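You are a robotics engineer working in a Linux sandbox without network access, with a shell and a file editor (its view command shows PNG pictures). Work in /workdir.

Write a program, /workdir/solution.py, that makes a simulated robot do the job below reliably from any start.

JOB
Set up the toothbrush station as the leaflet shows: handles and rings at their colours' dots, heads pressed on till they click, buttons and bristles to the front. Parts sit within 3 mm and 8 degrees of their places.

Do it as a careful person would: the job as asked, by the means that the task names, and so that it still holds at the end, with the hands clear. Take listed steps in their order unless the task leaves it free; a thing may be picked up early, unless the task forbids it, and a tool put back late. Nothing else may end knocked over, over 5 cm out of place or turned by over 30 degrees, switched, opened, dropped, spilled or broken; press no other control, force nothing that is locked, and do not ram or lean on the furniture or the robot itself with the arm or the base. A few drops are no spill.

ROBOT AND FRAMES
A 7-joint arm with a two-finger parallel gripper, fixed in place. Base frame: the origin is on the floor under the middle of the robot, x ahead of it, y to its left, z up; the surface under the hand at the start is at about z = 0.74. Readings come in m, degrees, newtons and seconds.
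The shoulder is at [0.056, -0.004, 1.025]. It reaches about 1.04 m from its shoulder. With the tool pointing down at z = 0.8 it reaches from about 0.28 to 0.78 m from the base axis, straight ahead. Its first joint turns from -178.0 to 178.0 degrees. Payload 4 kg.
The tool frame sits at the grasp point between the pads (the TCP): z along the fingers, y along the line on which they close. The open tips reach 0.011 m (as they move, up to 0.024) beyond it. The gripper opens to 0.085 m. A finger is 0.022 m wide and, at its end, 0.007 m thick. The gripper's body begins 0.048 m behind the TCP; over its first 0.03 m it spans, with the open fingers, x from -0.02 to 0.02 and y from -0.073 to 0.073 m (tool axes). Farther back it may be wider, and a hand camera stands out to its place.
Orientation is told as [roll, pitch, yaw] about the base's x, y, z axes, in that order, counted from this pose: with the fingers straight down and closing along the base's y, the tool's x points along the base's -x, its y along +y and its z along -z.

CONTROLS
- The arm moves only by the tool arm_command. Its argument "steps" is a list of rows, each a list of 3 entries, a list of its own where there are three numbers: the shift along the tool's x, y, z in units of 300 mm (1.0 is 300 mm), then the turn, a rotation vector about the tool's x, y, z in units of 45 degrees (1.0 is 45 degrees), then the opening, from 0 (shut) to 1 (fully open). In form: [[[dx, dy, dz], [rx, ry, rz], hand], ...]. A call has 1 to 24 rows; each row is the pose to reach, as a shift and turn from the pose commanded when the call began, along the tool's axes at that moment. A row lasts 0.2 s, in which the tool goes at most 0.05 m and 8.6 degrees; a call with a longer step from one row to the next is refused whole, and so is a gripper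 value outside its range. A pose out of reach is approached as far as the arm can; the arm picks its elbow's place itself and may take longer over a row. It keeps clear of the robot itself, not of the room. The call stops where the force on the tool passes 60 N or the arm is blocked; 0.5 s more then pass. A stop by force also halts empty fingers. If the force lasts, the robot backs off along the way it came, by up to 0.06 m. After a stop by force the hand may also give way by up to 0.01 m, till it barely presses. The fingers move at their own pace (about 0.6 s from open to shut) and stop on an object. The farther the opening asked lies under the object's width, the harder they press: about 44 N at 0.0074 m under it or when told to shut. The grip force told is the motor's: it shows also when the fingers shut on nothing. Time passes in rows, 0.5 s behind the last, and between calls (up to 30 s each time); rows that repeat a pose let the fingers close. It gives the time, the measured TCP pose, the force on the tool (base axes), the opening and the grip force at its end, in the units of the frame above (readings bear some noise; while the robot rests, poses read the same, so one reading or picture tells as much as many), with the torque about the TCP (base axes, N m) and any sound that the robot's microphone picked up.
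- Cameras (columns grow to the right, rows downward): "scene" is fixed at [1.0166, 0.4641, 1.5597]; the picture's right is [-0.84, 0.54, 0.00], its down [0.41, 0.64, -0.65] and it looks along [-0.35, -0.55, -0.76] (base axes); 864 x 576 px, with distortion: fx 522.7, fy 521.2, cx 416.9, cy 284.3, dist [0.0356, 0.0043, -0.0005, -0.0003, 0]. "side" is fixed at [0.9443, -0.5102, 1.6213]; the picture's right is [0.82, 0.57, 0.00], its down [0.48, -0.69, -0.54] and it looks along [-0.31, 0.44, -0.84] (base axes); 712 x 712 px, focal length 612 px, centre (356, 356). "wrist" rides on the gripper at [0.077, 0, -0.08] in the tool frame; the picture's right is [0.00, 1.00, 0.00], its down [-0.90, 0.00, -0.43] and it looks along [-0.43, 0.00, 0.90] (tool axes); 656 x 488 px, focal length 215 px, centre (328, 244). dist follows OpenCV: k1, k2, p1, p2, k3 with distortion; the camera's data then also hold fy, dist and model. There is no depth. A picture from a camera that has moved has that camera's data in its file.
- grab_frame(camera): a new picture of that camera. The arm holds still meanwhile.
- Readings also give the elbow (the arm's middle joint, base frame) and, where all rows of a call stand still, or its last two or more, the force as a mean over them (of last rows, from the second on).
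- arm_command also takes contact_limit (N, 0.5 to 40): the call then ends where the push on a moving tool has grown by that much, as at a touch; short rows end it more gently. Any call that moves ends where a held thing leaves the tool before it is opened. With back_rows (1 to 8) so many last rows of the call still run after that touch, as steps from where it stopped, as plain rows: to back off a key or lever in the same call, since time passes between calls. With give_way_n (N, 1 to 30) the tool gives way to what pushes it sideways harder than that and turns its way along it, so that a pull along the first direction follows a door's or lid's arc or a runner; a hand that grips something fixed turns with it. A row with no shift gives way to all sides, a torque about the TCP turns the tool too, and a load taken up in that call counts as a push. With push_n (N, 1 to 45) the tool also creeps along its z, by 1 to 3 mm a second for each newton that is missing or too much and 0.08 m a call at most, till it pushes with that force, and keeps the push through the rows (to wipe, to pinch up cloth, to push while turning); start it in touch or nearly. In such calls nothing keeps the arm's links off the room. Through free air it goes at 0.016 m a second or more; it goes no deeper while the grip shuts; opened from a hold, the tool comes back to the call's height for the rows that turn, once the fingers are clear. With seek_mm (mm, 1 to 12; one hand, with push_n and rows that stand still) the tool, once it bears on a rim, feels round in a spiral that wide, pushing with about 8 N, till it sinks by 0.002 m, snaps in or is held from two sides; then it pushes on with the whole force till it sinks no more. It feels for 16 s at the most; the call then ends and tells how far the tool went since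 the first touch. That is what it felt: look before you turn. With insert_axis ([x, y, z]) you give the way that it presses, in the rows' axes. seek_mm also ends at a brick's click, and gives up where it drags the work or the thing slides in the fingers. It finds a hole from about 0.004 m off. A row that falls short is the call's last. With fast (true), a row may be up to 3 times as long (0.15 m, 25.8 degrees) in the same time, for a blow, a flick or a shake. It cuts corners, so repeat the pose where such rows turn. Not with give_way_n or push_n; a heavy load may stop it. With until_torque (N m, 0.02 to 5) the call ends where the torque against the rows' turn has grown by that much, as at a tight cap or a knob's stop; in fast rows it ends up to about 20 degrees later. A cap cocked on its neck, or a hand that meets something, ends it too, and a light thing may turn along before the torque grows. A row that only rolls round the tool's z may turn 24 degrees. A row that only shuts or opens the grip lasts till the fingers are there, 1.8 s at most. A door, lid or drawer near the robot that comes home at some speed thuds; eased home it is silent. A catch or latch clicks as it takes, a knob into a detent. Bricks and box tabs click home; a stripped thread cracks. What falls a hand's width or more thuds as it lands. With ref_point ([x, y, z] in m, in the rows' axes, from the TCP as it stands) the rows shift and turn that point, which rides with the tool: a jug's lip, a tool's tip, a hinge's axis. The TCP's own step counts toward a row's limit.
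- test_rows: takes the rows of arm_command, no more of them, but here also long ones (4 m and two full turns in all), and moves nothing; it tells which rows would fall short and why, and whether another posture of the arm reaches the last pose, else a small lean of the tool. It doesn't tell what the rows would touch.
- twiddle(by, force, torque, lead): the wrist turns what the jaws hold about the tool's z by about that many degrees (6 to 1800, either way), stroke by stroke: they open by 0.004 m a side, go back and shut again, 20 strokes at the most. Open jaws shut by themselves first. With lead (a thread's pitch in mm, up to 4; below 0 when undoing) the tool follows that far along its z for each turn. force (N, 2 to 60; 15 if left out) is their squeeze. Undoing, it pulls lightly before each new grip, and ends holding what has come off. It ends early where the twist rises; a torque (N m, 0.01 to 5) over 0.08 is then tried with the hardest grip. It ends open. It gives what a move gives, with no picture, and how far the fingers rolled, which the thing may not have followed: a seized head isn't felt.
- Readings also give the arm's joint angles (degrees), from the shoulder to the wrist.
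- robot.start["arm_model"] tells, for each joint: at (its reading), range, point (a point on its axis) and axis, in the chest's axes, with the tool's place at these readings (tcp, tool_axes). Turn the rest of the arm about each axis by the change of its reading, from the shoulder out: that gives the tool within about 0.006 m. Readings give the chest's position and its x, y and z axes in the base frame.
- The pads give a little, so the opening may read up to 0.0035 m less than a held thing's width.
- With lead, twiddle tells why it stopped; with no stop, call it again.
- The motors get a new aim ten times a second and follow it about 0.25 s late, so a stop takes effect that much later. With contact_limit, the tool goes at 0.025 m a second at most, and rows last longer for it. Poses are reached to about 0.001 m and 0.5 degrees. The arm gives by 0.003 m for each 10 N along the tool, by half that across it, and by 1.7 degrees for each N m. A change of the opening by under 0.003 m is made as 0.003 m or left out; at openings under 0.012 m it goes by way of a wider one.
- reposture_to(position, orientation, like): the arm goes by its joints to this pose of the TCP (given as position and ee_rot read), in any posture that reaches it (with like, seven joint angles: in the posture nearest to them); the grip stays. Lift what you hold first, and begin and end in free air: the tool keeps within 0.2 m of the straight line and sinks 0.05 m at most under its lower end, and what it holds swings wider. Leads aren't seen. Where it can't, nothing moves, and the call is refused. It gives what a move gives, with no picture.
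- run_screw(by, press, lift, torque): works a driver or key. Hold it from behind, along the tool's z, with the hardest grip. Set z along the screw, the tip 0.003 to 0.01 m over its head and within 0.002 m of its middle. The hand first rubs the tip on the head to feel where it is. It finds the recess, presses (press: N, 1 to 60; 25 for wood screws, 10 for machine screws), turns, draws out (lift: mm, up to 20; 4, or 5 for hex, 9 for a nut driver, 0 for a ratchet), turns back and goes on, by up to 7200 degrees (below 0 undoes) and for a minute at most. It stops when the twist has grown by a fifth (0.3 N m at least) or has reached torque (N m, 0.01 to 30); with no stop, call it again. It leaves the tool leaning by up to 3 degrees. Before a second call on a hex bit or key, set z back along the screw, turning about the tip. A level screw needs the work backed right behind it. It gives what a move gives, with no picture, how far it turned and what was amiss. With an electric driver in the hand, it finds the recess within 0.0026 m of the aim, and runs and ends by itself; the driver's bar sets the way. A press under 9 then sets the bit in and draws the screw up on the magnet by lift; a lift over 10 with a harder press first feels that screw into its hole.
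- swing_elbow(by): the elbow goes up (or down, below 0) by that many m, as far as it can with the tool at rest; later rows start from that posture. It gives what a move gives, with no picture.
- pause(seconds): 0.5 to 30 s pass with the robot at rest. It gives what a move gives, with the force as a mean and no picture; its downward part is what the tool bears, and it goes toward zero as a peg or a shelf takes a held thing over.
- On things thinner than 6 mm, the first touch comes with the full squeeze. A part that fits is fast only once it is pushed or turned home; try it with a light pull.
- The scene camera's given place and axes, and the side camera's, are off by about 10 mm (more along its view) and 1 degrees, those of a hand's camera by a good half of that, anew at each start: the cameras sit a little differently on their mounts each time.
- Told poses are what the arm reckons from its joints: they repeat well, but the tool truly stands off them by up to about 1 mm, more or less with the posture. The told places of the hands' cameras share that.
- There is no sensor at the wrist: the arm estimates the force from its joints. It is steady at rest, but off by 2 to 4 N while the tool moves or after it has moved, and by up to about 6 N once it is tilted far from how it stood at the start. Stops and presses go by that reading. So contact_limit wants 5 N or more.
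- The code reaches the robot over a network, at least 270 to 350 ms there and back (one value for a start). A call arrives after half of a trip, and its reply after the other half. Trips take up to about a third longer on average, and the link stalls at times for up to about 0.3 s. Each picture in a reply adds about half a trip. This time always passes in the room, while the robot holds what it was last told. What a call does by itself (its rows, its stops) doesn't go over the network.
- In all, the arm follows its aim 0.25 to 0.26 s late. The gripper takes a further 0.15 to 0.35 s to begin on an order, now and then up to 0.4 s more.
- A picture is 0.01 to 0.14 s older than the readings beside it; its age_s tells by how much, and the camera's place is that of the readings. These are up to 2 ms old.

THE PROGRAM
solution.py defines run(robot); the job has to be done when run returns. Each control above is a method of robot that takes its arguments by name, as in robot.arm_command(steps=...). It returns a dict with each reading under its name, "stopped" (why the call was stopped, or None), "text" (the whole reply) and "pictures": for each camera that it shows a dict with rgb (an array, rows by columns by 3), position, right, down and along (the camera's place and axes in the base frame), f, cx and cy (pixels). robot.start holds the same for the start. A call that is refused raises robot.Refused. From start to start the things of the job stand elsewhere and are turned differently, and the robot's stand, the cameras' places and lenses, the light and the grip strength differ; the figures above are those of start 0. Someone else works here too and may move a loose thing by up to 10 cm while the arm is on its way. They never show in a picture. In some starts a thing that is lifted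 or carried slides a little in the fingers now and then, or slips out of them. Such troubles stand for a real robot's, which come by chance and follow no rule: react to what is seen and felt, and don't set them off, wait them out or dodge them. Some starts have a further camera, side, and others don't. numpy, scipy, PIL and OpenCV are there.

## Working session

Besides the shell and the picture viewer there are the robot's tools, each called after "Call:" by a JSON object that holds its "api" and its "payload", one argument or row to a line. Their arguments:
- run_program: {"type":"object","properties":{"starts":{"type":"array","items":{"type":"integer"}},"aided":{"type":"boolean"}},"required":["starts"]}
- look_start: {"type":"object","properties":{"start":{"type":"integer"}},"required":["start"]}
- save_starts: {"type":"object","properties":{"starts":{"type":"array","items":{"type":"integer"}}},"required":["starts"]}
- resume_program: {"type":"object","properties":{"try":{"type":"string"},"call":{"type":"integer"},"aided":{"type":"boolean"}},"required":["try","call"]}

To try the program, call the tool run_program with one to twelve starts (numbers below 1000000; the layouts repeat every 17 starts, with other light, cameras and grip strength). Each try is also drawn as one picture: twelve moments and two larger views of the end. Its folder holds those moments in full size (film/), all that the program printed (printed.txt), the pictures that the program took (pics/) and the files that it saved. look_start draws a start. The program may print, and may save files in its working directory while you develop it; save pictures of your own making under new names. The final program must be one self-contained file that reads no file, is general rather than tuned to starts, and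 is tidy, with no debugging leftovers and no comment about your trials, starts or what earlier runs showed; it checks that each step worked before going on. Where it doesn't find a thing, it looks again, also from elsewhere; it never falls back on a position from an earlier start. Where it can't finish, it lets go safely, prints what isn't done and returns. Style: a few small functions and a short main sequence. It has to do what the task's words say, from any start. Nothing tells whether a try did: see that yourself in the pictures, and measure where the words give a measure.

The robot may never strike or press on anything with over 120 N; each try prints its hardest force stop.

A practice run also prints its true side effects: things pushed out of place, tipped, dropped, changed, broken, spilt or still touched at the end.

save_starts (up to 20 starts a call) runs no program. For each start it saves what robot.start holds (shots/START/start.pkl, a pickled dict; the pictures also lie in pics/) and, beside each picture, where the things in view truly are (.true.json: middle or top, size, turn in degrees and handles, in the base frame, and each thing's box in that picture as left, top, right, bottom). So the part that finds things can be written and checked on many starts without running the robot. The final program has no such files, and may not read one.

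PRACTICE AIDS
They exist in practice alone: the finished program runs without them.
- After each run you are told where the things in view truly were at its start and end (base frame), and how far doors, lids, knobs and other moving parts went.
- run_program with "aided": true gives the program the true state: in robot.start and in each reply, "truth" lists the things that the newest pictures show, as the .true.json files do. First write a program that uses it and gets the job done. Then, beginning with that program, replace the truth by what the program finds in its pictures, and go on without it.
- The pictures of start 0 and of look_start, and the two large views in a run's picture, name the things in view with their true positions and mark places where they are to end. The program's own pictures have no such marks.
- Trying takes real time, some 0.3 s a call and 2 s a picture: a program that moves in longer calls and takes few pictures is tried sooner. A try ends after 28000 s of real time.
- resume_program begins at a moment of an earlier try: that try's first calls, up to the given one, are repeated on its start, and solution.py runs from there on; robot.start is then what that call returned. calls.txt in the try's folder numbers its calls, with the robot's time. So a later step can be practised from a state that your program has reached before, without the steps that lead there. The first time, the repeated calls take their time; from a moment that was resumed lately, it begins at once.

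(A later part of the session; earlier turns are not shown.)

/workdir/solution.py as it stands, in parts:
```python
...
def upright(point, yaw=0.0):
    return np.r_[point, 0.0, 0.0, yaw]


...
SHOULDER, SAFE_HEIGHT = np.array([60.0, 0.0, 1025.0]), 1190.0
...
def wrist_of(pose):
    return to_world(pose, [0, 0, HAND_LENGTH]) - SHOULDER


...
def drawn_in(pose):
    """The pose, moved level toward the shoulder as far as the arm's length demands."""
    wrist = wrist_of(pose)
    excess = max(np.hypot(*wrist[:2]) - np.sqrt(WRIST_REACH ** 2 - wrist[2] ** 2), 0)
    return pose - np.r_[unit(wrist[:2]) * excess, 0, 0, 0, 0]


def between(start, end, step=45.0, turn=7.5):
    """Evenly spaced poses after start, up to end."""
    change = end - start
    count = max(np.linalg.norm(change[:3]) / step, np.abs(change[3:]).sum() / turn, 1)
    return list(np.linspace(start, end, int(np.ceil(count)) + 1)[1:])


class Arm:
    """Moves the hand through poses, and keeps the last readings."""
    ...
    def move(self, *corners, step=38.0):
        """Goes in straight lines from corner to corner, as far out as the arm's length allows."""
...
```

View /workdir/v/a.png

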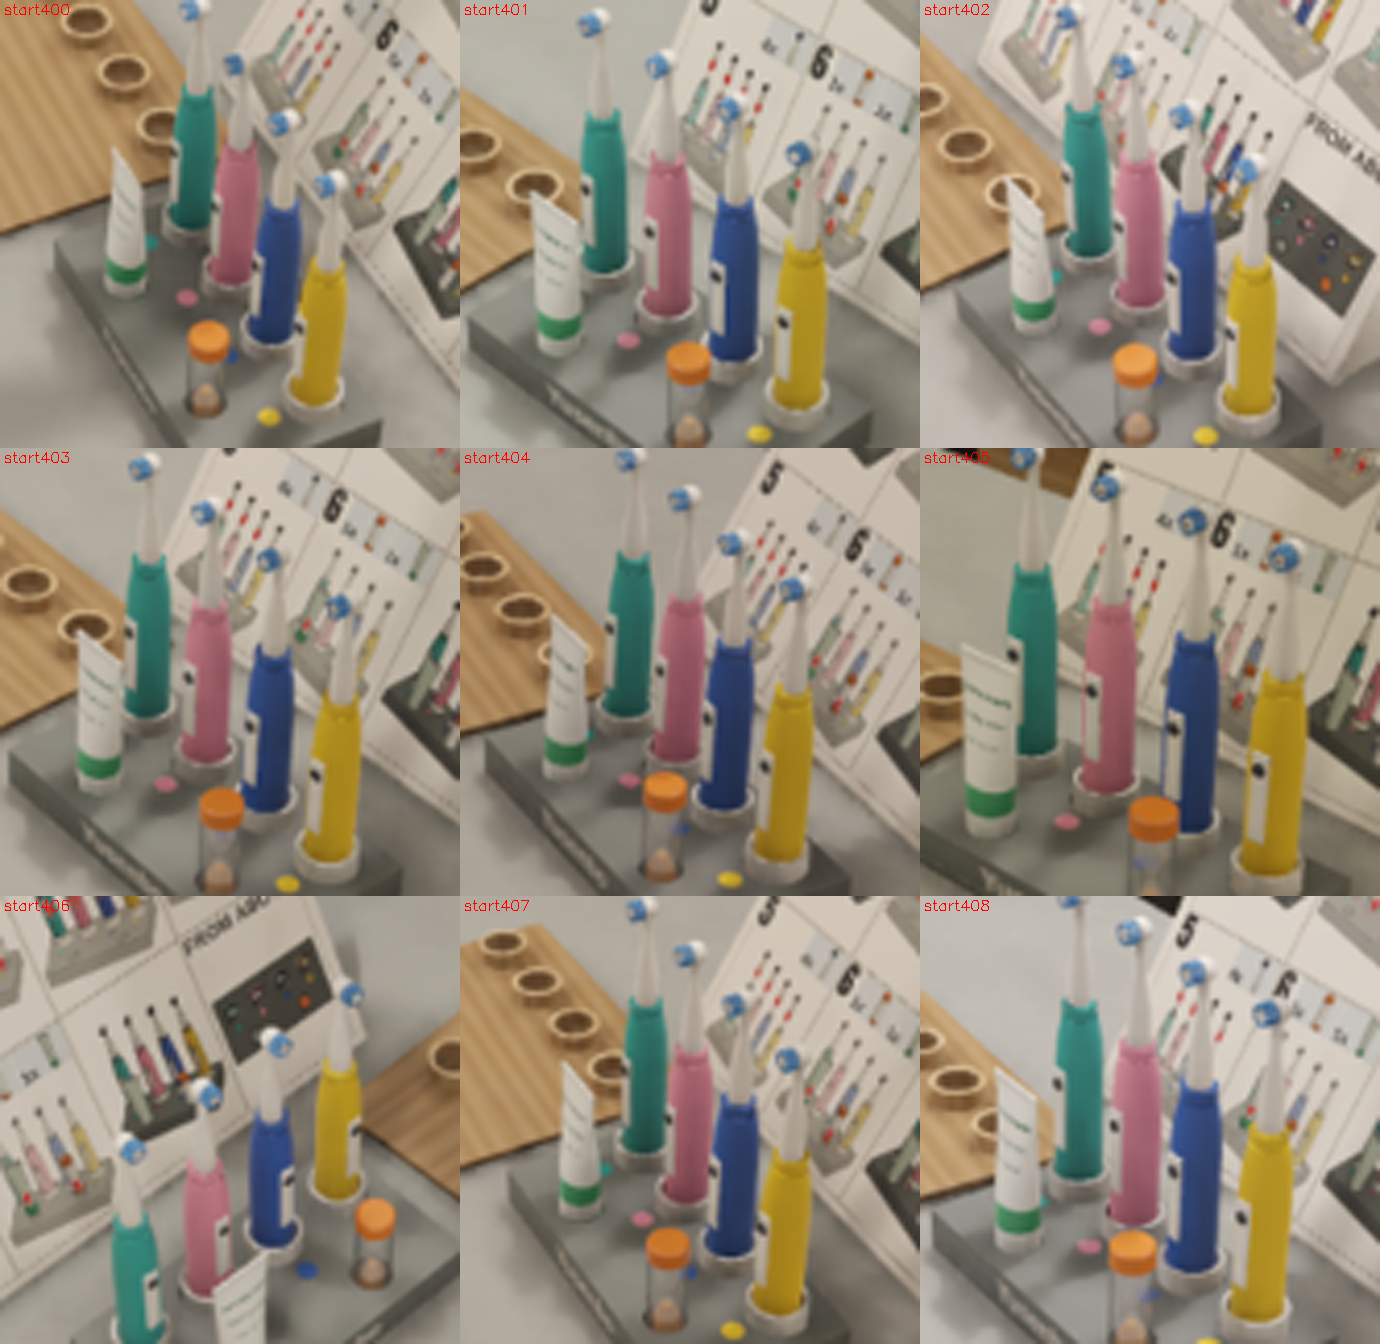

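Call:
{"api": "run_program", "payload": {
  "starts": [409,410,411,412,413,414,415,416,417]
}}

```text
start 409: the program ran to its end; ended at 879 s after 523 calls; force stops 0; side effects: none; picture: runs/032_start409/film.png
truly, at the start (base frame, m): drip cup middle [0.603, -0.42, 0.766], turned -172.0 degrees; teal brush handle middle [0.51, -0.283, 0.829], turned 90.0 degrees; teal marker ring middle [0.655, 0.223, 0.752], turned 90.0 degrees; drip cup middle [0.689, -0.41, 0.766], turned 90.0 degrees; pink brush handle middle [0.51, -0.411, 0.829], turned 90.0 degrees; pink marker ring middle [0.655, 0.351, 0.752], turned 90.0 degrees; drip cup middle [0.64, -0.213, 0.766], turned 19.0 degrees; blue brush handle middle [0.51, -0.219, 0.829], turned 90.0 degrees; blue marker ring middle [0.655, 0.159, 0.752], turned 90.0 degrees; drip cup middle [0.578, -0.353, 0.766], turned -83.0 degrees; yellow brush handle middle [0.51, -0.347, 0.829], turned 90.0 degrees; yellow marker ring middle [0.655, 0.287, 0.752], turned 90.0 degrees; mint toothpaste tube middle [0.471, 0.276, 0.811], turned 27.0 degrees; sand timer middle [0.535, 0.286, 0.79], turned 107.0 degrees; brush head middle [0.577, 0.159, 0.784], turned 90.0 degrees; brush head middle [0.577, 0.223, 0.784], turned 90.0 degrees
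truly, at the end (base frame, m): drip cup middle [0.542, -0.002, 0.764], turned -172.0 degrees; teal brush handle middle [0.542, -0.114, 0.831], turned 90.0 degrees; teal marker ring middle [0.542, -0.114, 0.889], turned 60.0 degrees; drip cup middle [0.542, 0.054, 0.764], turned 159.0 degrees; pink brush handle middle [0.541, -0.057, 0.831], turned 90.0 degrees; pink marker ring middle [0.541, -0.057, 0.889], turned 51.0 degrees; drip cup middle [0.543, -0.114, 0.764], turned 29.0 degrees; blue brush handle middle [0.542, -0.002, 0.831], turned 91.0 degrees; blue marker ring middle [0.541, -0.002, 0.889], turned 79.0 degrees; drip cup middle [0.542, -0.057, 0.764], turned -83.0 degrees; yellow brush handle middle [0.542, 0.054, 0.831], turned 91.0 degrees; yellow marker ring middle [0.542, 0.054, 0.889], turned 72.0 degrees; mint toothpaste tube middle [0.604, -0.086, 0.809], turned -90.0 degrees; sand timer middle [0.604, 0.026, 0.788], turned 77.0 degrees; brush head middle [0.545, -0.114, 0.93], turned 90.0 degrees; brush head middle [0.544, -0.057, 0.93], turned 90.0 degrees
The toothbrush station is set up.

start 410: the program ran to its end; ended at 882 s after 553 calls; force stops 0; side effects: none; picture: runs/032_start410/film.png
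truly, at the start (base frame, m): drip cup middle [0.64, -0.362, 0.766], turned -41.0 degrees; teal brush handle middle [0.564, -0.273, 0.829], turned 91.0 degrees; teal marker ring middle [0.716, 0.24, 0.752], turned 110.0 degrees; drip cup middle [0.618, -0.296, 0.766], turned 98.0 degrees; pink brush handle middle [0.566, -0.401, 0.829], turned 91.0 degrees; pink marker ring middle [0.705, 0.351, 0.752], turned 90.0 degrees; drip cup middle [0.622, -0.221, 0.766], turned -29.0 degrees; blue brush handle middle [0.562, -0.209, 0.829], turned 91.0 degrees; blue marker ring middle [0.705, 0.159, 0.752], turned 90.0 degrees; drip cup middle [0.726, -0.207, 0.766], turned -139.0 degrees; yellow brush handle middle [0.565, -0.337, 0.829], turned 91.0 degrees; yellow marker ring middle [0.705, 0.287, 0.752], turned 90.0 degrees; mint toothpaste tube middle [0.585, 0.252, 0.811], turned -92.0 degrees; sand timer middle [0.571, 0.324, 0.79], turned -149.0 degrees; brush head middle [0.627, 0.159, 0.784], turned 90.0 degrees; brush head middle [0.627, 0.223, 0.784], turned 90.0 degrees
truly, at the end (base frame, m): drip cup middle [0.594, -0.002, 0.764], turned -51.0 degrees; teal brush handle middle [0.592, -0.115, 0.831], turned 89.0 degrees; teal marker ring middle [0.592, -0.115, 0.889], turned 69.0 degrees; drip cup middle [0.593, 0.054, 0.764], turned 118.0 degrees; pink brush handle middle [0.592, -0.057, 0.831], turned 90.0 degrees; pink marker ring middle [0.592, -0.057, 0.889], turned 52.0 degrees; drip cup middle [0.593, -0.114, 0.764], turned -69.0 degrees; blue brush handle middle [0.593, -0.002, 0.831], turned 90.0 degrees; blue marker ring middle [0.593, -0.003, 0.889], turned 78.0 degrees; drip cup middle [0.593, -0.057, 0.764], turned -159.0 degrees; yellow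 brush handle middle [0.593, 0.054, 0.831], turned 90.0 degrees; yellow marker ring middle [0.593, 0.054, 0.889], turned 82.0 degrees; mint toothpaste tube middle [0.654, -0.085, 0.809], turned 90.0 degrees; sand timer middle [0.654, 0.026, 0.788], turned 170.0 degrees; brush head middle [0.595, -0.115, 0.93], turned 91.0 degrees; brush head middle [0.594, -0.057, 0.93], turned 90.0 degrees
The toothbrush station is set up.

start 411: the program ran to its end; ended at 897 s after 524 calls; force stops 0; side effects: none; picture: runs/032_start411/film.png
truly, at the start (base frame, m): drip cup middle [0.628, -0.231, 0.766], turned -178.0 degrees; teal brush handle middle [0.569, -0.24, 0.829], turned 94.0 degrees; teal marker ring middle [0.738, 0.264, 0.752], turned -49.0 degrees; drip cup middle [0.7, -0.271, 0.766], turned -27.0 degrees; pink brush handle middle [0.577, -0.368, 0.829], turned 94.0 degrees; pink marker ring middle [0.71, 0.403, 0.752], turned 93.0 degrees; drip cup middle [0.668, -0.354, 0.766], turned -30.0 degrees; blue brush handle middle [0.565, -0.177, 0.829], turned 94.0 degrees; blue marker ring middle [0.722, 0.211, 0.752], turned 93.0 degrees; drip cup middle [0.722, -0.158, 0.766], turned -162.0 degrees; yellow brush handle middle [0.573, -0.304, 0.829], turned 94.0 degrees; yellow marker ring middle [0.714, 0.339, 0.752], turned 93.0 degrees; mint toothpaste tube middle [0.575, 0.387, 0.811], turned -105.0 degrees; sand timer middle [0.572, 0.31, 0.79], turned 175.0 degrees; brush head middle [0.644, 0.207, 0.784], turned 93.0 degrees; brush head middle [0.64, 0.27, 0.784], turned 93.0 degrees
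truly, at the end (base frame, m): drip cup middle [0.593, -0.065, 0.764], turned -158.0 degrees; teal brush handle middle [0.592, -0.065, 0.831], turned 90.0 degrees; teal marker ring middle [0.592, -0.066, 0.889], turned -57.0 degrees; drip cup middle [0.594, -0.008, 0.764], turned -47.0 degrees; pink brush handle middle [0.593, -0.007, 0.831], turned 90.0 degrees; pink marker ring middle [0.593, -0.008, 0.889], turned 66.0 degrees; drip cup middle [0.593, 0.104, 0.764], turned 41.0 degrees; blue brush handle middle [0.593, 0.047, 0.831], turned 92.0 degrees; blue marker ring middle [0.593, 0.048, 0.889], turned 73.0 degrees; drip cup middle [0.593, 0.048, 0.764], turned -112.0 degrees; yellow brush handle middle [0.593, 0.104, 0.831], turned 92.0 degrees; yellow marker ring middle [0.593, 0.104, 0.889], turned 95.0 degrees; mint toothpaste tube middle [0.655, -0.035, 0.809], turned 90.0 degrees; sand timer middle [0.655, 0.076, 0.788], turned 154.0 degrees; brush head middle [0.595, -0.065, 0.93], turned 90.0 degrees; brush head middle [0.595, -0.007, 0.93], turned 89.0 degrees
The toothbrush station is set up.

start 412: the program ran to its end; ended at 977 s after 570 calls; force stops 0; side effects: none; picture: runs/032_start412/film.png
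truly, at the start (base frame, m): drip cup middle [0.642, -0.31, 0.766], turned 91.0 degrees; teal brush handle middle [0.514, -0.185, 0.829], turned 91.0 degrees; teal marker ring middle [0.655, 0.323, 0.752], turned 90.0 degrees; drip cup middle [0.576, -0.298, 0.766], turned 109.0 degrees; pink brush handle middle [0.517, -0.313, 0.829], turned 91.0 degrees; pink marker ring middle [0.655, 0.451, 0.752], turned 90.0 degrees; drip cup middle [0.639, -0.182, 0.766], turned 91.0 degrees; blue brush handle middle [0.513, -0.121, 0.829], turned 91.0 degrees; blue marker ring middle [0.655, 0.259, 0.752], turned 90.0 degrees; drip cup middle [0.571, -0.118, 0.766], turned 121.0 degrees; yellow brush handle middle [0.516, -0.249, 0.829], turned 91.0 degrees; yellow marker ring middle [0.655, 0.387, 0.752], turned 90.0 degrees; mint toothpaste tube middle [0.53, 0.307, 0.811], turned -39.0 degrees; sand timer middle [0.47, 0.324, 0.79], turned 108.0 degrees; brush head middle [0.577, 0.259, 0.784], turned 90.0 degrees; brush head middle [0.577, 0.323, 0.784], turned 90.0 degrees
truly, at the end (base frame, m): drip cup middle [0.544, -0.014, 0.764], turned 122.0 degrees; teal brush handle middle [0.543, -0.014, 0.831], turned 91.0 degrees; teal marker ring middle [0.544, -0.015, 0.889], turned 62.0 degrees; drip cup middle [0.543, 0.099, 0.764], turned -176.0 degrees; pink brush handle middle [0.543, 0.041, 0.831], turned 91.0 degrees; pink marker ring middle [0.543, 0.041, 0.889], turned 59.0 degrees; drip cup middle [0.543, 0.041, 0.764], turned 150.0 degrees; blue brush handle middle [0.543, 0.099, 0.831], turned 90.0 degrees; blue marker ring middle [0.543, 0.099, 0.889], turned 81.0 degrees; drip cup middle [0.543, 0.154, 0.764], turned -159.0 degrees; yellow brush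 handle middle [0.543, 0.155, 0.831], turned 91.0 degrees; yellow marker ring middle [0.544, 0.155, 0.889], turned 82.0 degrees; mint toothpaste tube middle [0.603, 0.014, 0.809], turned 90.0 degrees; sand timer middle [0.604, 0.126, 0.788], turned 78.0 degrees; brush head middle [0.546, -0.014, 0.93], turned 90.0 degrees; brush head middle [0.545, 0.041, 0.93], turned 89.0 degrees
Setback with the cup: things are not where they were seen.
The toothbrush station is set up.

start 413: the program ran to its end; ended at 857 s after 527 calls; force stops 0; side effects: none; picture: runs/032_start413/film.png
truly, at the start (base frame, m): drip cup middle [0.69, -0.428, 0.766], turned -9.0 degrees; teal brush handle middle [0.51, -0.333, 0.829], turned 90.0 degrees; teal marker ring middle [0.655, 0.173, 0.752], turned 90.0 degrees; drip cup middle [0.664, -0.326, 0.766], turned -38.0 degrees; pink brush handle middle [0.51, -0.461, 0.829], turned 90.0 degrees; pink marker ring middle [0.655, 0.301, 0.752], turned 90.0 degrees; drip cup middle [0.59, -0.341, 0.766], turned -169.0 degrees; blue brush handle middle [0.51, -0.269, 0.829], turned 90.0 degrees; blue marker ring middle [0.655, 0.109, 0.752], turned 90.0 degrees; drip cup middle [0.678, -0.26, 0.766], turned -133.0 degrees; yellow brush handle middle [0.51, -0.397, 0.829], turned 90.0 degrees; yellow marker ring middle [0.635, 0.223, 0.752], turned -95.0 degrees; mint toothpaste tube middle [0.53, 0.313, 0.811], turned -137.0 degrees; sand timer middle [0.489, 0.188, 0.79], turned -53.0 degrees; brush head middle [0.577, 0.109, 0.784], turned 90.0 degrees; brush head middle [0.577, 0.173, 0.784], turned 90.0 degrees
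truly, at the end (base frame, m): drip cup middle [0.542, 0.004, 0.764], turned 60.0 degrees; teal brush handle middle [0.541, -0.164, 0.831], turned 89.0 degrees; teal marker ring middle [0.541, -0.163, 0.889], turned 50.0 degrees; drip cup middle [0.543, -0.052, 0.764], turned -46.0 degrees; pink brush handle middle [0.541, -0.108, 0.831], turned 89.0 degrees; pink marker ring middle [0.542, -0.107, 0.889], turned 65.0 degrees; drip cup middle [0.542, -0.163, 0.764], turned -158.0 degrees; blue brush handle middle [0.542, -0.051, 0.831], turned 90.0 degrees; blue marker ring middle [0.542, -0.051, 0.889], turned 54.0 degrees; drip cup middle [0.542, -0.108, 0.764], turned -152.0 degrees; yellow brush handle middle [0.541, 0.004, 0.831], turned 90.0 degrees; yellow marker ring middle [0.541, 0.004, 0.889], turned -113.0 degrees; mint toothpaste tube middle [0.604, -0.135, 0.809], turned 91.0 degrees; sand timer middle [0.605, -0.023, 0.788], turned -72.0 degrees; brush head middle [0.544, -0.164, 0.93], turned 90.0 degrees; brush head middle [0.544, -0.108, 0.93], turned 90.0 degrees
The toothbrush station is set up.

start 414: the program ran to its end; ended at 914 s after 551 calls; force stops 0; side effects: none; picture: runs/032_start414/film.png
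truly, at the start (base frame, m): drip cup middle [0.647, -0.458, 0.766], turned 69.0 degrees; teal brush handle middle [0.56, -0.333, 0.829], turned 90.0 degrees; teal marker ring middle [0.705, 0.173, 0.752], turned 90.0 degrees; drip cup middle [0.638, -0.263, 0.766], turned -70.0 degrees; pink brush handle middle [0.56, -0.461, 0.829], turned 90.0 degrees; pink marker ring middle [0.705, 0.301, 0.752], turned 90.0 degrees; drip cup middle [0.657, -0.332, 0.766], turned 41.0 degrees; blue brush handle middle [0.56, -0.269, 0.829], turned 90.0 degrees; blue marker ring middle [0.705, 0.109, 0.752], turned 90.0 degrees; drip cup middle [0.722, -0.265, 0.766], turned 49.0 degrees; yellow brush handle middle [0.56, -0.397, 0.829], turned 90.0 degrees; yellow marker ring middle [0.705, 0.237, 0.752], turned 90.0 degrees; mint toothpaste tube middle [0.549, 0.196, 0.811], turned -154.0 degrees; sand timer middle [0.536, 0.104, 0.79], turned -117.0 degrees; brush head middle [0.627, 0.109, 0.784], turned 90.0 degrees; brush head middle [0.627, 0.173, 0.784], turned 90.0 degrees
truly, at the end (base frame, m): drip cup middle [0.593, 0.003, 0.764], turned 148.0 degrees; teal brush handle middle [0.593, -0.164, 0.831], turned 90.0 degrees; teal marker ring middle [0.593, -0.164, 0.889], turned 51.0 degrees; drip cup middle [0.594, -0.164, 0.764], turned -70.0 degrees; pink brush handle middle [0.592, -0.107, 0.831], turned 90.0 degrees; pink marker ring middle [0.591, -0.107, 0.889], turned 51.0 degrees; drip cup middle [0.592, -0.107, 0.764], turned 31.0 degrees; blue brush handle middle [0.592, -0.052, 0.831], turned 91.0 degrees; blue marker ring middle [0.592, -0.052, 0.889], turned 65.0 degrees; drip cup middle [0.593, -0.052, 0.764], turned 29.0 degrees; yellow brush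 handle middle [0.593, 0.004, 0.831], turned 91.0 degrees; yellow marker ring middle [0.593, 0.004, 0.889], turned 70.0 degrees; mint toothpaste tube middle [0.655, -0.135, 0.809], turned 89.0 degrees; sand timer middle [0.654, -0.023, 0.788], turned -127.0 degrees; brush head middle [0.595, -0.164, 0.93], turned 90.0 degrees; brush head middle [0.594, -0.107, 0.93], turned 90.0 degrees
The toothbrush station is set up.

start 415: the program ran to its end; ended at 648 s after 389 calls; force stops 0; side effects: none; picture: runs/032_start415/film.png
truly, at the start (base frame, m): drip cup middle [0.642, -0.394, 0.766], turned 176.0 degrees; teal brush handle middle [0.581, -0.277, 0.829], turned 94.0 degrees; teal marker ring middle [0.711, 0.214, 0.752], turned 87.0 degrees; drip cup middle [0.704, -0.286, 0.766], turned -160.0 degrees; pink brush handle middle [0.589, -0.405, 0.829], turned 94.0 degrees; pink marker ring middle [0.717, 0.342, 0.752], turned 87.0 degrees; drip cup middle [0.636, -0.331, 0.766], turned 6.0 degrees; blue brush handle middle [0.577, -0.213, 0.829], turned 94.0 degrees; blue marker ring middle [0.708, 0.15, 0.752], turned 87.0 degrees; drip cup middle [0.717, -0.213, 0.766], turned 111.0 degrees; yellow brush handle middle [0.585, -0.341, 0.829], turned 94.0 degrees; yellow marker ring middle [0.699, 0.273, 0.752], turned 104.0 degrees; mint toothpaste tube middle [0.568, 0.237, 0.811], turned 129.0 degrees; sand timer middle [0.553, 0.153, 0.79], turned -66.0 degrees; brush head middle [0.63, 0.154, 0.784], turned 87.0 degrees; brush head middle [0.633, 0.218, 0.784], turned 87.0 degrees
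truly, at the end (base frame, m): drip cup middle [0.592, 0.053, 0.764], turned -115.0 degrees; teal brush handle middle [0.593, -0.113, 0.831], turned 90.0 degrees; teal marker ring middle [0.594, -0.114, 0.889], turned 48.0 degrees; drip cup middle [0.593, -0.057, 0.764], turned -180.0 degrees; pink brush handle middle [0.594, -0.057, 0.831], turned 90.0 degrees; pink marker ring middle [0.593, -0.057, 0.889], turned 47.0 degrees; drip cup middle [0.593, -0.002, 0.764], turned -14.0 degrees; blue brush handle middle [0.593, -0.002, 0.831], turned 91.0 degrees; blue marker ring middle [0.594, -0.002, 0.889], turned 76.0 degrees; drip cup middle [0.593, -0.114, 0.764], turned 121.0 degrees; yellow brush handle middle [0.592, 0.054, 0.831], turned 92.0 degrees; yellow marker ring middle [0.671, 0.262, 0.752], turned 102.0 degrees; mint toothpaste tube middle [0.568, 0.237, 0.811], turned 129.0 degrees; sand timer middle [0.553, 0.153, 0.79], turned -66.0 degrees; brush head middle [0.631, 0.154, 0.784], turned 87.0 degrees; brush head middle [0.634, 0.218, 0.784], turned 87.0 degrees
Setback with the yellow ring: the fingers are empty.
Setback with the yellow ring: the hand does not get clear.
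Setback with the yellow ring: the hand does not get clear.
Setback with the yellow ring: the hand does not get clear.
Setback with the yellow ring: the hand does not get clear.
Setback with the yellow ring: the hand does not get clear.
Setback with the yellow ring: the hand does not get clear.
Setback with the yellow ring: the hand does not get clear.
Setback with the yellow ring: the hand does not get clear.
Stopping, as the yellow ring could not be put in place. Not in place: yellow ring, head, head, head, head, timer, tube.

start 416: the program ran to its end; ended at 861 s after 536 calls; force stops 0; side effects: none; picture: runs/032_start416/film.png
truly, at the start (base frame, m): drip cup middle [0.645, -0.396, 0.766], turned 12.0 degrees; teal brush handle middle [0.56, -0.283, 0.829], turned 90.0 degrees; teal marker ring middle [0.696, 0.204, 0.752], turned -24.0 degrees; drip cup middle [0.61, -0.338, 0.766], turned 90.0 degrees; pink brush handle middle [0.56, -0.411, 0.829], turned 90.0 degrees; pink marker ring middle [0.715, 0.348, 0.752], turned 90.0 degrees; drip cup middle [0.726, -0.34, 0.766], turned -99.0 degrees; blue brush handle middle [0.56, -0.219, 0.829], turned 90.0 degrees; blue marker ring middle [0.717, 0.156, 0.752], turned 90.0 degrees; drip cup middle [0.725, -0.213, 0.766], turned 30.0 degrees; yellow brush handle middle [0.56, -0.347, 0.829], turned 90.0 degrees; yellow marker ring middle [0.701, 0.28, 0.752], turned -169.0 degrees; mint toothpaste tube middle [0.583, 0.354, 0.811], turned -11.0 degrees; sand timer middle [0.532, 0.326, 0.79], turned -12.0 degrees; brush head middle [0.639, 0.155, 0.784], turned 90.0 degrees; brush head middle [0.639, 0.219, 0.784], turned 90.0 degrees
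truly, at the end (base frame, m): drip cup middle [0.593, -0.058, 0.764], turned 3.0 degrees; teal brush handle middle [0.593, -0.113, 0.831], turned 90.0 degrees; teal marker ring middle [0.592, -0.113, 0.889], turned -53.0 degrees; drip cup middle [0.593, 0.054, 0.764], turned 100.0 degrees; pink brush handle middle [0.592, -0.057, 0.831], turned 90.0 degrees; pink marker ring middle [0.592, -0.057, 0.889], turned 53.0 degrees; drip cup middle [0.592, -0.002, 0.764], turned -29.0 degrees; blue brush handle middle [0.591, -0.002, 0.831], turned 90.0 degrees; blue marker ring middle [0.592, -0.002, 0.889], turned 79.0 degrees; drip cup middle [0.593, -0.113, 0.764], turned 40.0 degrees; yellow brush handle middle [0.592, 0.054, 0.831], turned 91.0 degrees; yellow marker ring middle [0.592, 0.054, 0.889], turned -178.0 degrees; mint toothpaste tube middle [0.655, -0.085, 0.809], turned -90.0 degrees; sand timer middle [0.655, 0.026, 0.788], turned -42.0 degrees; brush head middle [0.595, -0.113, 0.93], turned 90.0 degrees; brush head middle [0.595, -0.057, 0.93], turned 90.0 degrees
The toothbrush station is set up.

start 417: the program ran to its end; ended at 868 s after 530 calls; force stops 0; side effects: none; picture: runs/032_start417/film.png
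truly, at the start (base frame, m): drip cup middle [0.635, -0.261, 0.766], turned 90.0 degrees; teal brush handle middle [0.51, -0.133, 0.829], turned 90.0 degrees; teal marker ring middle [0.647, 0.393, 0.752], turned -163.0 degrees; drip cup middle [0.596, -0.182, 0.766], turned -87.0 degrees; pink brush handle middle [0.51, -0.261, 0.829], turned 90.0 degrees; pink marker ring middle [0.655, 0.501, 0.752], turned 90.0 degrees; drip cup middle [0.672, -0.103, 0.766], turned -115.0 degrees; blue brush handle middle [0.51, -0.069, 0.829], turned 90.0 degrees; blue marker ring middle [0.636, 0.316, 0.752], turned -102.0 degrees; drip cup middle [0.687, -0.255, 0.766], turned -93.0 degrees; yellow brush handle middle [0.51, -0.197, 0.829], turned 90.0 degrees; yellow marker ring middle [0.64, 0.44, 0.752], turned -87.0 degrees; mint toothpaste tube middle [0.509, 0.409, 0.811], turned -23.0 degrees; sand timer middle [0.495, 0.455, 0.79], turned 90.0 degrees; brush head middle [0.577, 0.309, 0.784], turned 90.0 degrees; brush head middle [0.577, 0.373, 0.784], turned 90.0 degrees
truly, at the end (base frame, m): drip cup middle [0.543, 0.148, 0.764], turned 149.0 degrees; teal brush handle middle [0.542, 0.036, 0.831], turned 90.0 degrees; teal marker ring middle [0.541, 0.036, 0.889], turned 111.0 degrees; drip cup middle [0.542, 0.092, 0.764], turned -27.0 degrees; pink brush handle middle [0.541, 0.092, 0.831], turned 90.0 degrees; pink marker ring middle [0.542, 0.092, 0.889], turned 59.0 degrees; drip cup middle [0.543, 0.036, 0.764], turned -104.0 degrees; blue brush handle middle [0.543, 0.148, 0.831], turned 90.0 degrees; blue marker ring middle [0.542, 0.148, 0.889], turned -85.0 degrees; drip cup middle [0.543, 0.204, 0.764], turned -33.0 degrees; yellow brush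 handle middle [0.543, 0.204, 0.831], turned 90.0 degrees; yellow marker ring middle [0.542, 0.204, 0.889], turned -78.0 degrees; mint toothpaste tube middle [0.604, 0.064, 0.809], turned 90.0 degrees; sand timer middle [0.604, 0.176, 0.788], turned 30.0 degrees; brush head middle [0.544, 0.036, 0.93], turned 90.0 degrees; brush head middle [0.544, 0.092, 0.93], turned 89.0 degrees
The toothbrush station is set up.
```

```bash
cd /workdir; tail -75 runs/032_start415/calls.txt | cut -c1-200; ls runs/032_start415/pics | tail -6; ls runs/032_start415/film
```

```text
306 528.9 s arm_command
307 530.2 s arm_command
308 530.5 s grab_frame
309 532.4 s arm_command
310 533.6 s arm_command
311 534.9 s arm_command
312 536.1 s arm_command
313 537.4 s arm_command
314 541.1 s arm_command
315 542.9 s arm_command
316 544.6 s arm_command
317 545.0 s grab_frame
318 547.0 s arm_command
319 549.5 s arm_command
320 551.3 s arm_command
321 551.7 s grab_frame
322 553.4 s arm_command
323 554.7 s arm_command
324 555.9 s arm_command
325 557.2 s arm_command
326 558.4 s arm_command
327 559.9 s arm_command
328 561.2 s arm_command
329 562.4 s arm_command
330 563.6 s arm_command
331 564.9 s arm_command
332 566.1 s arm_command
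333 567.6 s arm_command
334 569.7 s arm_command
335 572.7 s arm_command
336 575.5 s arm_command
337 575.9 s grab_frame
338 577.4 s arm_command
339 578.8 s arm_command
340 579.1 s grab_frame
341 581.0 s arm_command
342 584.7 s arm_command
343 586.3 s arm_command
344 587.9 s arm_command
345 588.3 s grab_frame
346 590.5 s arm_command
347 593.1 s arm_command
348 595.1 s arm_command
349 595.5 s grab_frame
350 597.2 s arm_command
351 598.5 s arm_command
352 599.7 s arm_command
353 601.0 s arm_command
354 602.2 s arm_command
355 603.7 s arm_command
356 604.9 s arm_command
357 606.2 s arm_command
358 607.6 s arm_command
359 608.8 s arm_command
360 610.8 s arm_command
361 612.3 s arm_command
362 614.1 s pause
363 615.7 s arm_command
364 619.2 s arm_command
365 621.4 s pause
366 622.7 s arm_command
367 624.9 s pause
368 626.1 s arm_command
369 628.3 s pause
370 629.6 s arm_command
371 631.8 s pause
372 633.1 s arm_command
373 635.3 s pause
374 636.6 s arm_command
375 638.8 s pause
376 640.0 s arm_command
377 642.2 s pause
378 643.5 s arm_command
379 645.7 s pause
380 647.0 s arm_command
381_wrist.json
381_wrist.png
386_wrist.json
386_wrist.png
391_wrist.json
391_wrist.png
00_0s.png
01_31s.png
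02_55s.png
03_112s.png
04_143s.png
05_179s.png
06_224s.png
07_281s.png
08_347s.png
09_429s.png
10_532s.png
11_648s.png
```

View /workdir/runs/032_start415/film.png

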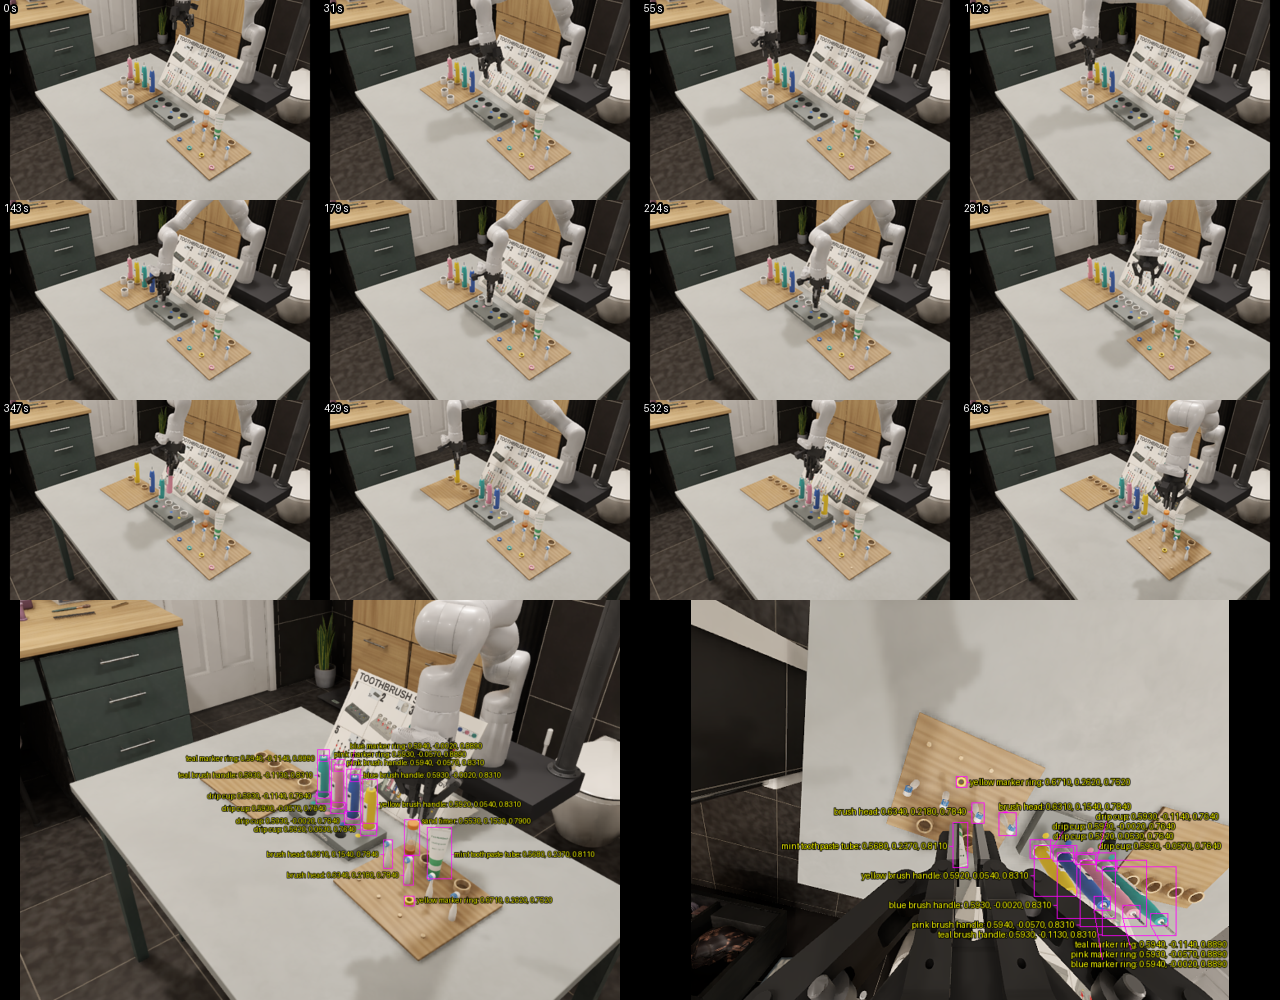

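```bash
cd /workdir && cat dev/build.sh && cat > dev/m_why.py <<'EOF'


def run(robot):
    arm = Arm(robot)
    print("pose", arm.pose.round(1), "joints", robot.start["joint angles"], "span", np.linalg.norm(wrist_of(arm.pose)))
    goal = upright(np.r_[arm.pose[:2], SAFE_HEIGHT], arm.pose[5])
    poses = [arm.pose] + [drawn_in(p) for p in between(arm.pose, goal, 38)]
    print("steps", np.linalg.norm(np.diff(np.array(poses)[:, :3], axis=0), axis=1).round(1))
    try:
        arm.move(goal)
    except Trouble as trouble:
        print(trouble)
EOF
cat solution_031.py dev/m_why.py > solution.py; sed -n 520,760p solution_031.py
```

```text
#!/bin/bash
# usage: build.sh final | build.sh [extra files...]
cd /workdir
if [ "$1" = final ]; then cat src/[a-z]_*.py | grep -v '^\s*note(' > solution.py
else cat src/[a-z]_*.py "$@" dev/hook.py > solution.py; fi
python3 -m py_compile solution.py && wc -l solution.py; python3 -m pyflakes solution.py 2>/dev/null | head
        view.set_mount(self.mount)
        return view

    def project(self, points):
        local = (points - self.eye) @ self.camera[:3, :3]
        flat = local[..., :2] / np.maximum(local[..., 2:], 1.0)
        if self.lens.any():
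            k1, k2, p1, p2, k3 = self.lens
            r2, cross = np.minimum((flat ** 2).sum(-1, keepdims=True), 4), flat[..., :1] * flat[..., 1:]
            flat = (flat * (1 + r2 * (k1 + r2 * (k2 + r2 * k3))) + 2 * cross * [p1, p2]
                    + (r2 + 2 * flat ** 2) * [p2, p1])
        return flat * self.focal + self.centre

    def map(self, name):
        """How well each pixel fits a colour or a feature, from 0 to 255."""
        if name not in self.maps:
            fits = self.open_pixels() if name == "open" else colour_map(self.image, name)
            self.maps[name] = np.rint(255 * fits).astype("u1")
        return self.maps[name]

    def open_pixels(self):
        """The pixels that the hand does not cover."""
        rows, columns = self.image.shape[:2]
        if self.hand is None:
            return np.ones((rows, columns))
        pixels = np.stack(np.meshgrid(np.arange(1.5, columns, 4), np.arange(1.5, rows, 4)), -1)
        rays = unit(np.dstack([(pixels - self.centre) / self.focal, np.ones(pixels.shape[:2])]))
        balls = hand_balls(round(self.opening))
        balls = balls[(balls[:, 2] < 120) & (balls[:, 0] < 50)]
        centres = (to_world(self.hand, balls[:, :3]) - self.eye) @ self.camera[:3, :3]
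        grazing = np.sqrt((centres ** 2).sum(1) - (balls[:, 3] + 1) ** 2)
        return cv2.resize(np.float32([(row @ centres.T < grazing).all(1) for row in rays]), (columns, rows))

    def hide(self, points):
        """Counts the region that the points span as covered."""
        hull = cv2.convexHull(np.clip(self.project(points), -3000, 3000).round().astype(np.int32))
        cv2.fillConvexPoly(self.map("open"), hull, 0)
        cv2.polylines(self.map("open"), [hull], True, 0, 3)

    def read(self, name, pixels):
        return pick_pixels(self.map(name), pixels) / np.float32(255)

    def sample(self, name, points):
        return self.read(name, self.project(points))


def pick_pixels(image, pixels, how=cv2.INTER_LINEAR):
    grid = np.clip(pixels, -50, 5000).astype("f4").reshape(-1, pixels.shape[-2], 2)
    return cv2.remap(image, grid, None, how).reshape(pixels.shape[:-1] + image.shape[2:])


def balanced(rgb):
    """The picture scaled so that its light grey surfaces come out neutral and equally bright; glare stays white."""
    image = cv2.GaussianBlur(np.asarray(rgb, "f4") / 255, (0, 0), 0.6)
    pixels = image[::4, ::4].reshape(-1, 3)
    high = pixels.max(1)
    grey = pixels[(high > 0.6 * np.percentile(high, 95)) & (high - pixels.min(1) < 0.24 * high)]
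    gains = 0.7 / np.median(grey, 0) if len(grey) > 50 else np.ones(3)
    return np.minimum(image * gains, gains.min()).astype("f4")


HUES = {"teal": (173, 18, 0.20), "pink": (339, 26, 0.13), "blue": (226, 16, 0.18), "yellow": (51, 12, 0.33),
        "orange": (24, 12, 0.55), "green": (132, 24, 0.15), "bristles": (212, 14, 0.17)}


def colour_map(image, name):
    hue, saturation, value = cv2.split(cv2.cvtColor(image, cv2.COLOR_RGB2HSV))
    if name in HUES:
        middle, spread, least = HUES[name]
        return (ramp(np.abs(wrap(hue - middle)), spread + 3, spread - 3)
                * ramp(saturation, least - 0.04, least + 0.04) * ramp(value, 0.12, 0.2))
    if name == "edges":
        slopes = [cv2.Sobel(np.sqrt(image), -1, *order) for order in ((1, 0), (0, 1))]
        return ramp(np.sqrt(np.square(slopes).sum((0, 3))), 0.05, 0.4)
    pale = ramp(saturation, 0.26, 0.16) * ramp(value, 0.2, 0.3)
    light = np.log(image.min(2) + 0.03)
    if name == "bump":
        return ramp(cv2.morphologyEx(light, cv2.MORPH_TOPHAT, np.ones((15, 15))), 0.08, 0.25)
    if name == "ridge":
        return pale * ramp(cv2.morphologyEx(light, cv2.MORPH_TOPHAT, np.ones((13, 13))), 0.08, 0.25)
    return pale


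def edge_offsets(view, pixels, normals, reach):
    """How far along each normal the clearest nearby edge lies, and whether there is one."""
    steps = np.arange(-reach - 2, reach + 2.01, 0.25)
    strip = pick_pixels(view.image, pixels[:, None] + normals[:, None] * steps[:, None], cv2.INTER_CUBIC)
    slope = np.linalg.norm(gaussian_filter1d(strip, 2.5, axis=1, order=1), axis=2)[:, 6:-6]
    before, middle, after, steps = slope[:, :-2], slope[:, 1:-1], slope[:, 2:], steps[7:-7]
    merit = np.sqrt(middle) * ((middle >= before) & (middle > after)) * np.exp(-0.5 * (steps / reach) ** 2)
    best = np.arange(len(pixels)), merit.argmax(1)
    shift = 0.125 * (after - before)[best] / np.maximum((2 * middle - before - after)[best], 1e-9)
    clear = (merit[best] > 0) & (middle[best] > 0.004)
    return np.where(clear, steps[best[1]] + shift, 0), clear


def fit_edges(views, values, free, outline, project, reaches, stiffness=0.0):
    """Adjusts the free values until the outline lies on the pictures' edges.

    outline(values, view) gives points and tangents; project(values, view, points) gives their pixels.
    Stiffness pulls the values toward zero. Returns the values and the share of the visible outline that found its edge.
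    """
    values, share = np.array(values, float), 0.0
    for reach in reaches:
        slopes, gaps, shown = [], [], 0
        for view in views:
            rows = outline(values, view)
            pixels = project(values, view, rows[:, :3])
            tangents = unit(project(values, view, rows[:, :3] + 0.05 * rows[:, 3:]) - pixels)
            normals = tangents[:, ::-1] * [1, -1]
            offsets, clear = edge_offsets(view, pixels, normals, reach)
            visible = view.read("open", pixels) > 0.9
            moved = [project(values + 0.01 * np.eye(len(values))[k], view, rows[:, :3]) for k in free]
            slopes.append((((np.array(moved) - pixels) * normals).sum(-1).T / 0.01)[clear & visible])
            gaps.append(offsets[clear & visible])
            shown += visible.sum()
        slopes, gaps, step = np.vstack(slopes), np.concatenate(gaps), np.zeros(len(free))
        if len(gaps) < 12:
            return values, 0.0
        for scale in np.geomspace(reach, max(reach / 5, 0.3), 8):
            weighted = slopes.T / (1 + ((gaps - slopes @ step) / scale) ** 2) ** 2
            step = np.linalg.solve(weighted @ slopes + (0.05 + stiffness) * np.eye(len(free)),
                                   weighted @ gaps - stiffness * values[list(free)])
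        values[list(free)] += step
        share = (np.abs(gaps - slopes @ step) < 0.8).sum() / max(shown, 1)
    return values, share


def best_fit(fits):
    """Of pairs of something fitted and the share of its edges found, the best."""
    return max(fits, key=lambda fit: fit[1], default=(None, 0.0))


class Sweep:
    """Lays the views over a level grid, to find where a thing's marks all fit."""

    def __init__(self, views, frame, ahead, across, spacing=2.0):
        x, y = np.meshgrid(np.arange(*ahead, spacing), np.arange(*across, spacing), indexing="ij")
        self.views, self.frame, self.spacing, self.layers = views, frame, spacing, {}
        self.grid = to_world(frame, np.dstack([x, y, 0 * x])).astype("f4")
        self.trust = [1 / (1 + (np.linalg.norm(self.grid - view.eye, axis=2)
                                / (view.eye[2] - frame[2])) ** 8).astype("f4") for view in views]

    def layer(self, name, height):
        if (name, height) not in self.layers:
            fits, seen = 0.0, 1e-4
            for view, trust in zip(self.views, self.trust):
                pixels = view.project(self.grid + np.float32([0, 0, height]))
                weight = trust * view.read("open", pixels)
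                fits, seen = fits + weight * view.read(name, pixels), seen + weight
            self.layers[name, height] = np.rint(255 * fits / seen).astype("u1")
        return self.layers[name, height]

    def score(self, marks, stance):
        """How well each grid point fits a thing that has this pose relative to it."""
        score = 1.0
        for name, wanted, points in marks:
            share = np.mean([np.roll(self.layer(name, 4 * round(z / 4)),
                                     (-round(x / self.spacing), -round(y / self.spacing)), (0, 1))
                             for x, y, z in to_world(stance, points)], 0, "f4") / 255
            score = score * (share if wanted else 1 - share)
        return score

    def peaks(self, marks, stances, least, gap):
        """Yields the best-fitting poses, the best first and at least gap apart, as (score, pose)."""
        tops, found = [], []
        for stance in stances:
            score = self.score(marks, stance)
            top = (score >= cv2.dilate(score, np.ones((5, 5)))) & (score > least)
            pose = chain(spin(self.frame[5]), stance)
            tops += [(value, pose + np.r_[point, 0, 0, 0]) for value, point in zip(score[top], self.grid[top])]
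        for value, pose in sorted(tops, key=lambda top: -top[0]):
            if all(apart(pose, other) > gap for other in found):
                found.append(pose)
                yield value, pose


# ---------------------------------------------------------------- finding the base

DOTS = [circle((DOT_AHEAD, y, 0), 7, 20) for y in SLOTS]
BASE_OUTLINE = np.vstack([circle((0, y, 0), HOLE_RADIUS) for y in SLOTS] + DOTS
                         + [circle((x, y, 0), radius) for x, y, radius in FRONT_HOLES.values()])


def fit_base(views, base, free, reaches):
    """Fits the wrist camera's mount (values 0 to 5) and the base's pose (6 to 11) to views of the base."""
    def project(values, view, points):
        view.set_mount(values[:6])
        return view.project(to_world(values[6:], points))

    values, share = fit_edges(views, np.r_[views[0].mount, base], free, lambda *_: BASE_OUTLINE, project, reaches)
    for view in views:
        view.set_mount(values[:6])
    return values[6:], share


def find_base(view):
    """The base's rough pose, from pairs of its holes and then its whole outline, or None."""
    sweep = Sweep([view], upright([0, 0, TABLE_HEIGHT + BASE_HEIGHT]), (-100, 1000), (-900, 900))
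    marks = [("edges", True, circle(0, HOLE_RADIUS)[:, :3]), ("edges", False, circle(0, HOLE_RADIUS + 7)[:, :3])]
    holes = [pose[:3] for _, pose in islice(sweep.peaks(marks, [np.zeros(6)], 0.2, 15), 16)]
    guesses = [chain(upright((start + end) / 2, wrap(bearing(end - start) - 90)), upright([0, -(low + high) / 2, 0]))
               for (start, end), (low, high) in product(permutations(holes, 2), combinations(SLOTS, 2))
               if abs(apart(start, end) / (high - low) - 1) < 0.08]
    guesses.sort(key=lambda pose: -view.sample("edges", to_world(pose, BASE_OUTLINE[:, :3])).mean())
    pose, share = best_fit(fit_base([view], pose, range(6, 12), (4, 3, 2, 1.5, 1.5)) for pose in guesses[:24])
    return upright(np.r_[pose[:2], sweep.frame[2]], pose[5]) if share > 0.8 else None


def read_dots(views, base):
    """The colour of each slot's dot."""
    spots = to_world(base, [circle((DOT_AHEAD, y, 0), 2.5, 8)[:, :3] for y in SLOTS])
    scores = np.mean([[view.sample(colour, spots).mean(1) for colour in COLOURS] for view in views], 0).T
    return [COLOURS[index] for index in linear_sum_assignment(-scores)[1]]


def find_leaflet(views, base):
    """The leaflet's pose, and the share of its edges found."""
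    def project(values, view, points):
        return view.project(to_world(values, points))

    corners = [(0, side * LEAFLET_HALF_WIDTH, height) for side, height in ((-1, 170), (-1, 0), (1, 0), (1, 170))]
    edges = [line(start, end, 24) for start, end in zip(corners, corners[1:])]
    marks = [("edges", True, edge[:, :3]) for edge in edges]
    stances = [LEAFLET_STANCE + spin(turn) for turn in range(-8, 9)]
    peaks = islice(Sweep(views, base, (-280, -40), (-460, 460)).peaks(marks, stances, 0, 8), 8)
    return best_fit(fit_edges(views, pose, (0, 1, 5), lambda *_: np.vstack(edges), project, (4, 3, 2, 1.5))
                    for _, pose in peaks)


# ---------------------------------------------------------------- finding the parts

SEARCH_AREA = (-180, 320), (-600, 600)
FAINTEST = 0.32  # with a smaller share of its edges found, a part is not there


def fit_part(views, part, free=(0, 1), reaches=(4, 2.5, 1.5, 1.5), frame=None, start=np.zeros(7), stiffness=0.0):
    """Fits a part's pose to the edges in the views. Also returns the share of its edges found.

    Values 0 to 5 shift and turn the part in the frame; value 6 spins it about its own axis.
    """
```

Call:
{"api": "resume_program", "payload": {
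  "try": "032_start415",
  "call": 364
}}

```text
start 415: the program ran to its end; ended at 620 s after 1 calls; force stops 0; side effects: none; picture: runs/033_start415/film.png
truly, at the start (base frame, m): drip cup middle [0.642, -0.394, 0.766], turned 176.0 degrees; teal brush handle middle [0.581, -0.277, 0.829], turned 94.0 degrees; teal marker ring middle [0.711, 0.214, 0.752], turned 87.0 degrees; drip cup middle [0.704, -0.286, 0.766], turned -160.0 degrees; pink brush handle middle [0.589, -0.405, 0.829], turned 94.0 degrees; pink marker ring middle [0.717, 0.342, 0.752], turned 87.0 degrees; drip cup middle [0.636, -0.331, 0.766], turned 6.0 degrees; blue brush handle middle [0.577, -0.213, 0.829], turned 94.0 degrees; blue marker ring middle [0.708, 0.15, 0.752], turned 87.0 degrees; drip cup middle [0.717, -0.213, 0.766], turned 111.0 degrees; yellow brush handle middle [0.585, -0.341, 0.829], turned 94.0 degrees; yellow marker ring middle [0.699, 0.273, 0.752], turned 104.0 degrees; mint toothpaste tube middle [0.568, 0.237, 0.811], turned 129.0 degrees; sand timer middle [0.553, 0.153, 0.79], turned -66.0 degrees; brush head middle [0.63, 0.154, 0.784], turned 87.0 degrees; brush head middle [0.633, 0.218, 0.784], turned 87.0 degrees
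truly, at the end (base frame, m): drip cup middle [0.592, 0.053, 0.764], turned -115.0 degrees; teal brush handle middle [0.593, -0.113, 0.831], turned 90.0 degrees; teal marker ring middle [0.594, -0.114, 0.889], turned 48.0 degrees; drip cup middle [0.593, -0.057, 0.764], turned -180.0 degrees; pink brush handle middle [0.594, -0.057, 0.831], turned 90.0 degrees; pink marker ring middle [0.593, -0.057, 0.889], turned 47.0 degrees; drip cup middle [0.593, -0.002, 0.764], turned -14.0 degrees; blue brush handle middle [0.593, -0.002, 0.831], turned 91.0 degrees; blue marker ring middle [0.594, -0.002, 0.889], turned 76.0 degrees; drip cup middle [0.593, -0.114, 0.764], turned 121.0 degrees; yellow brush handle middle [0.592, 0.054, 0.831], turned 92.0 degrees; yellow marker ring middle [0.671, 0.262, 0.752], turned 102.0 degrees; mint toothpaste tube middle [0.568, 0.237, 0.811], turned 129.0 degrees; sand timer middle [0.553, 0.153, 0.79], turned -66.0 degrees; brush head middle [0.631, 0.154, 0.784], turned 87.0 degrees; brush head middle [0.634, 0.218, 0.784], turned 87.0 degrees
pose [ 6.8850e+02  2.6700e+02  1.0009e+03 -2.0000e-01 -5.4000e+00  2.0200e+01] joints [22.3, 54.5, -3.6, 28.3, 3.5, 91.9, -3.8] span 712.8553124043556
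steps [45.2 46.3 48.2 50.4 53.2]
the robot refuses (row 4 steps farther than a row can; nothing moved)
```

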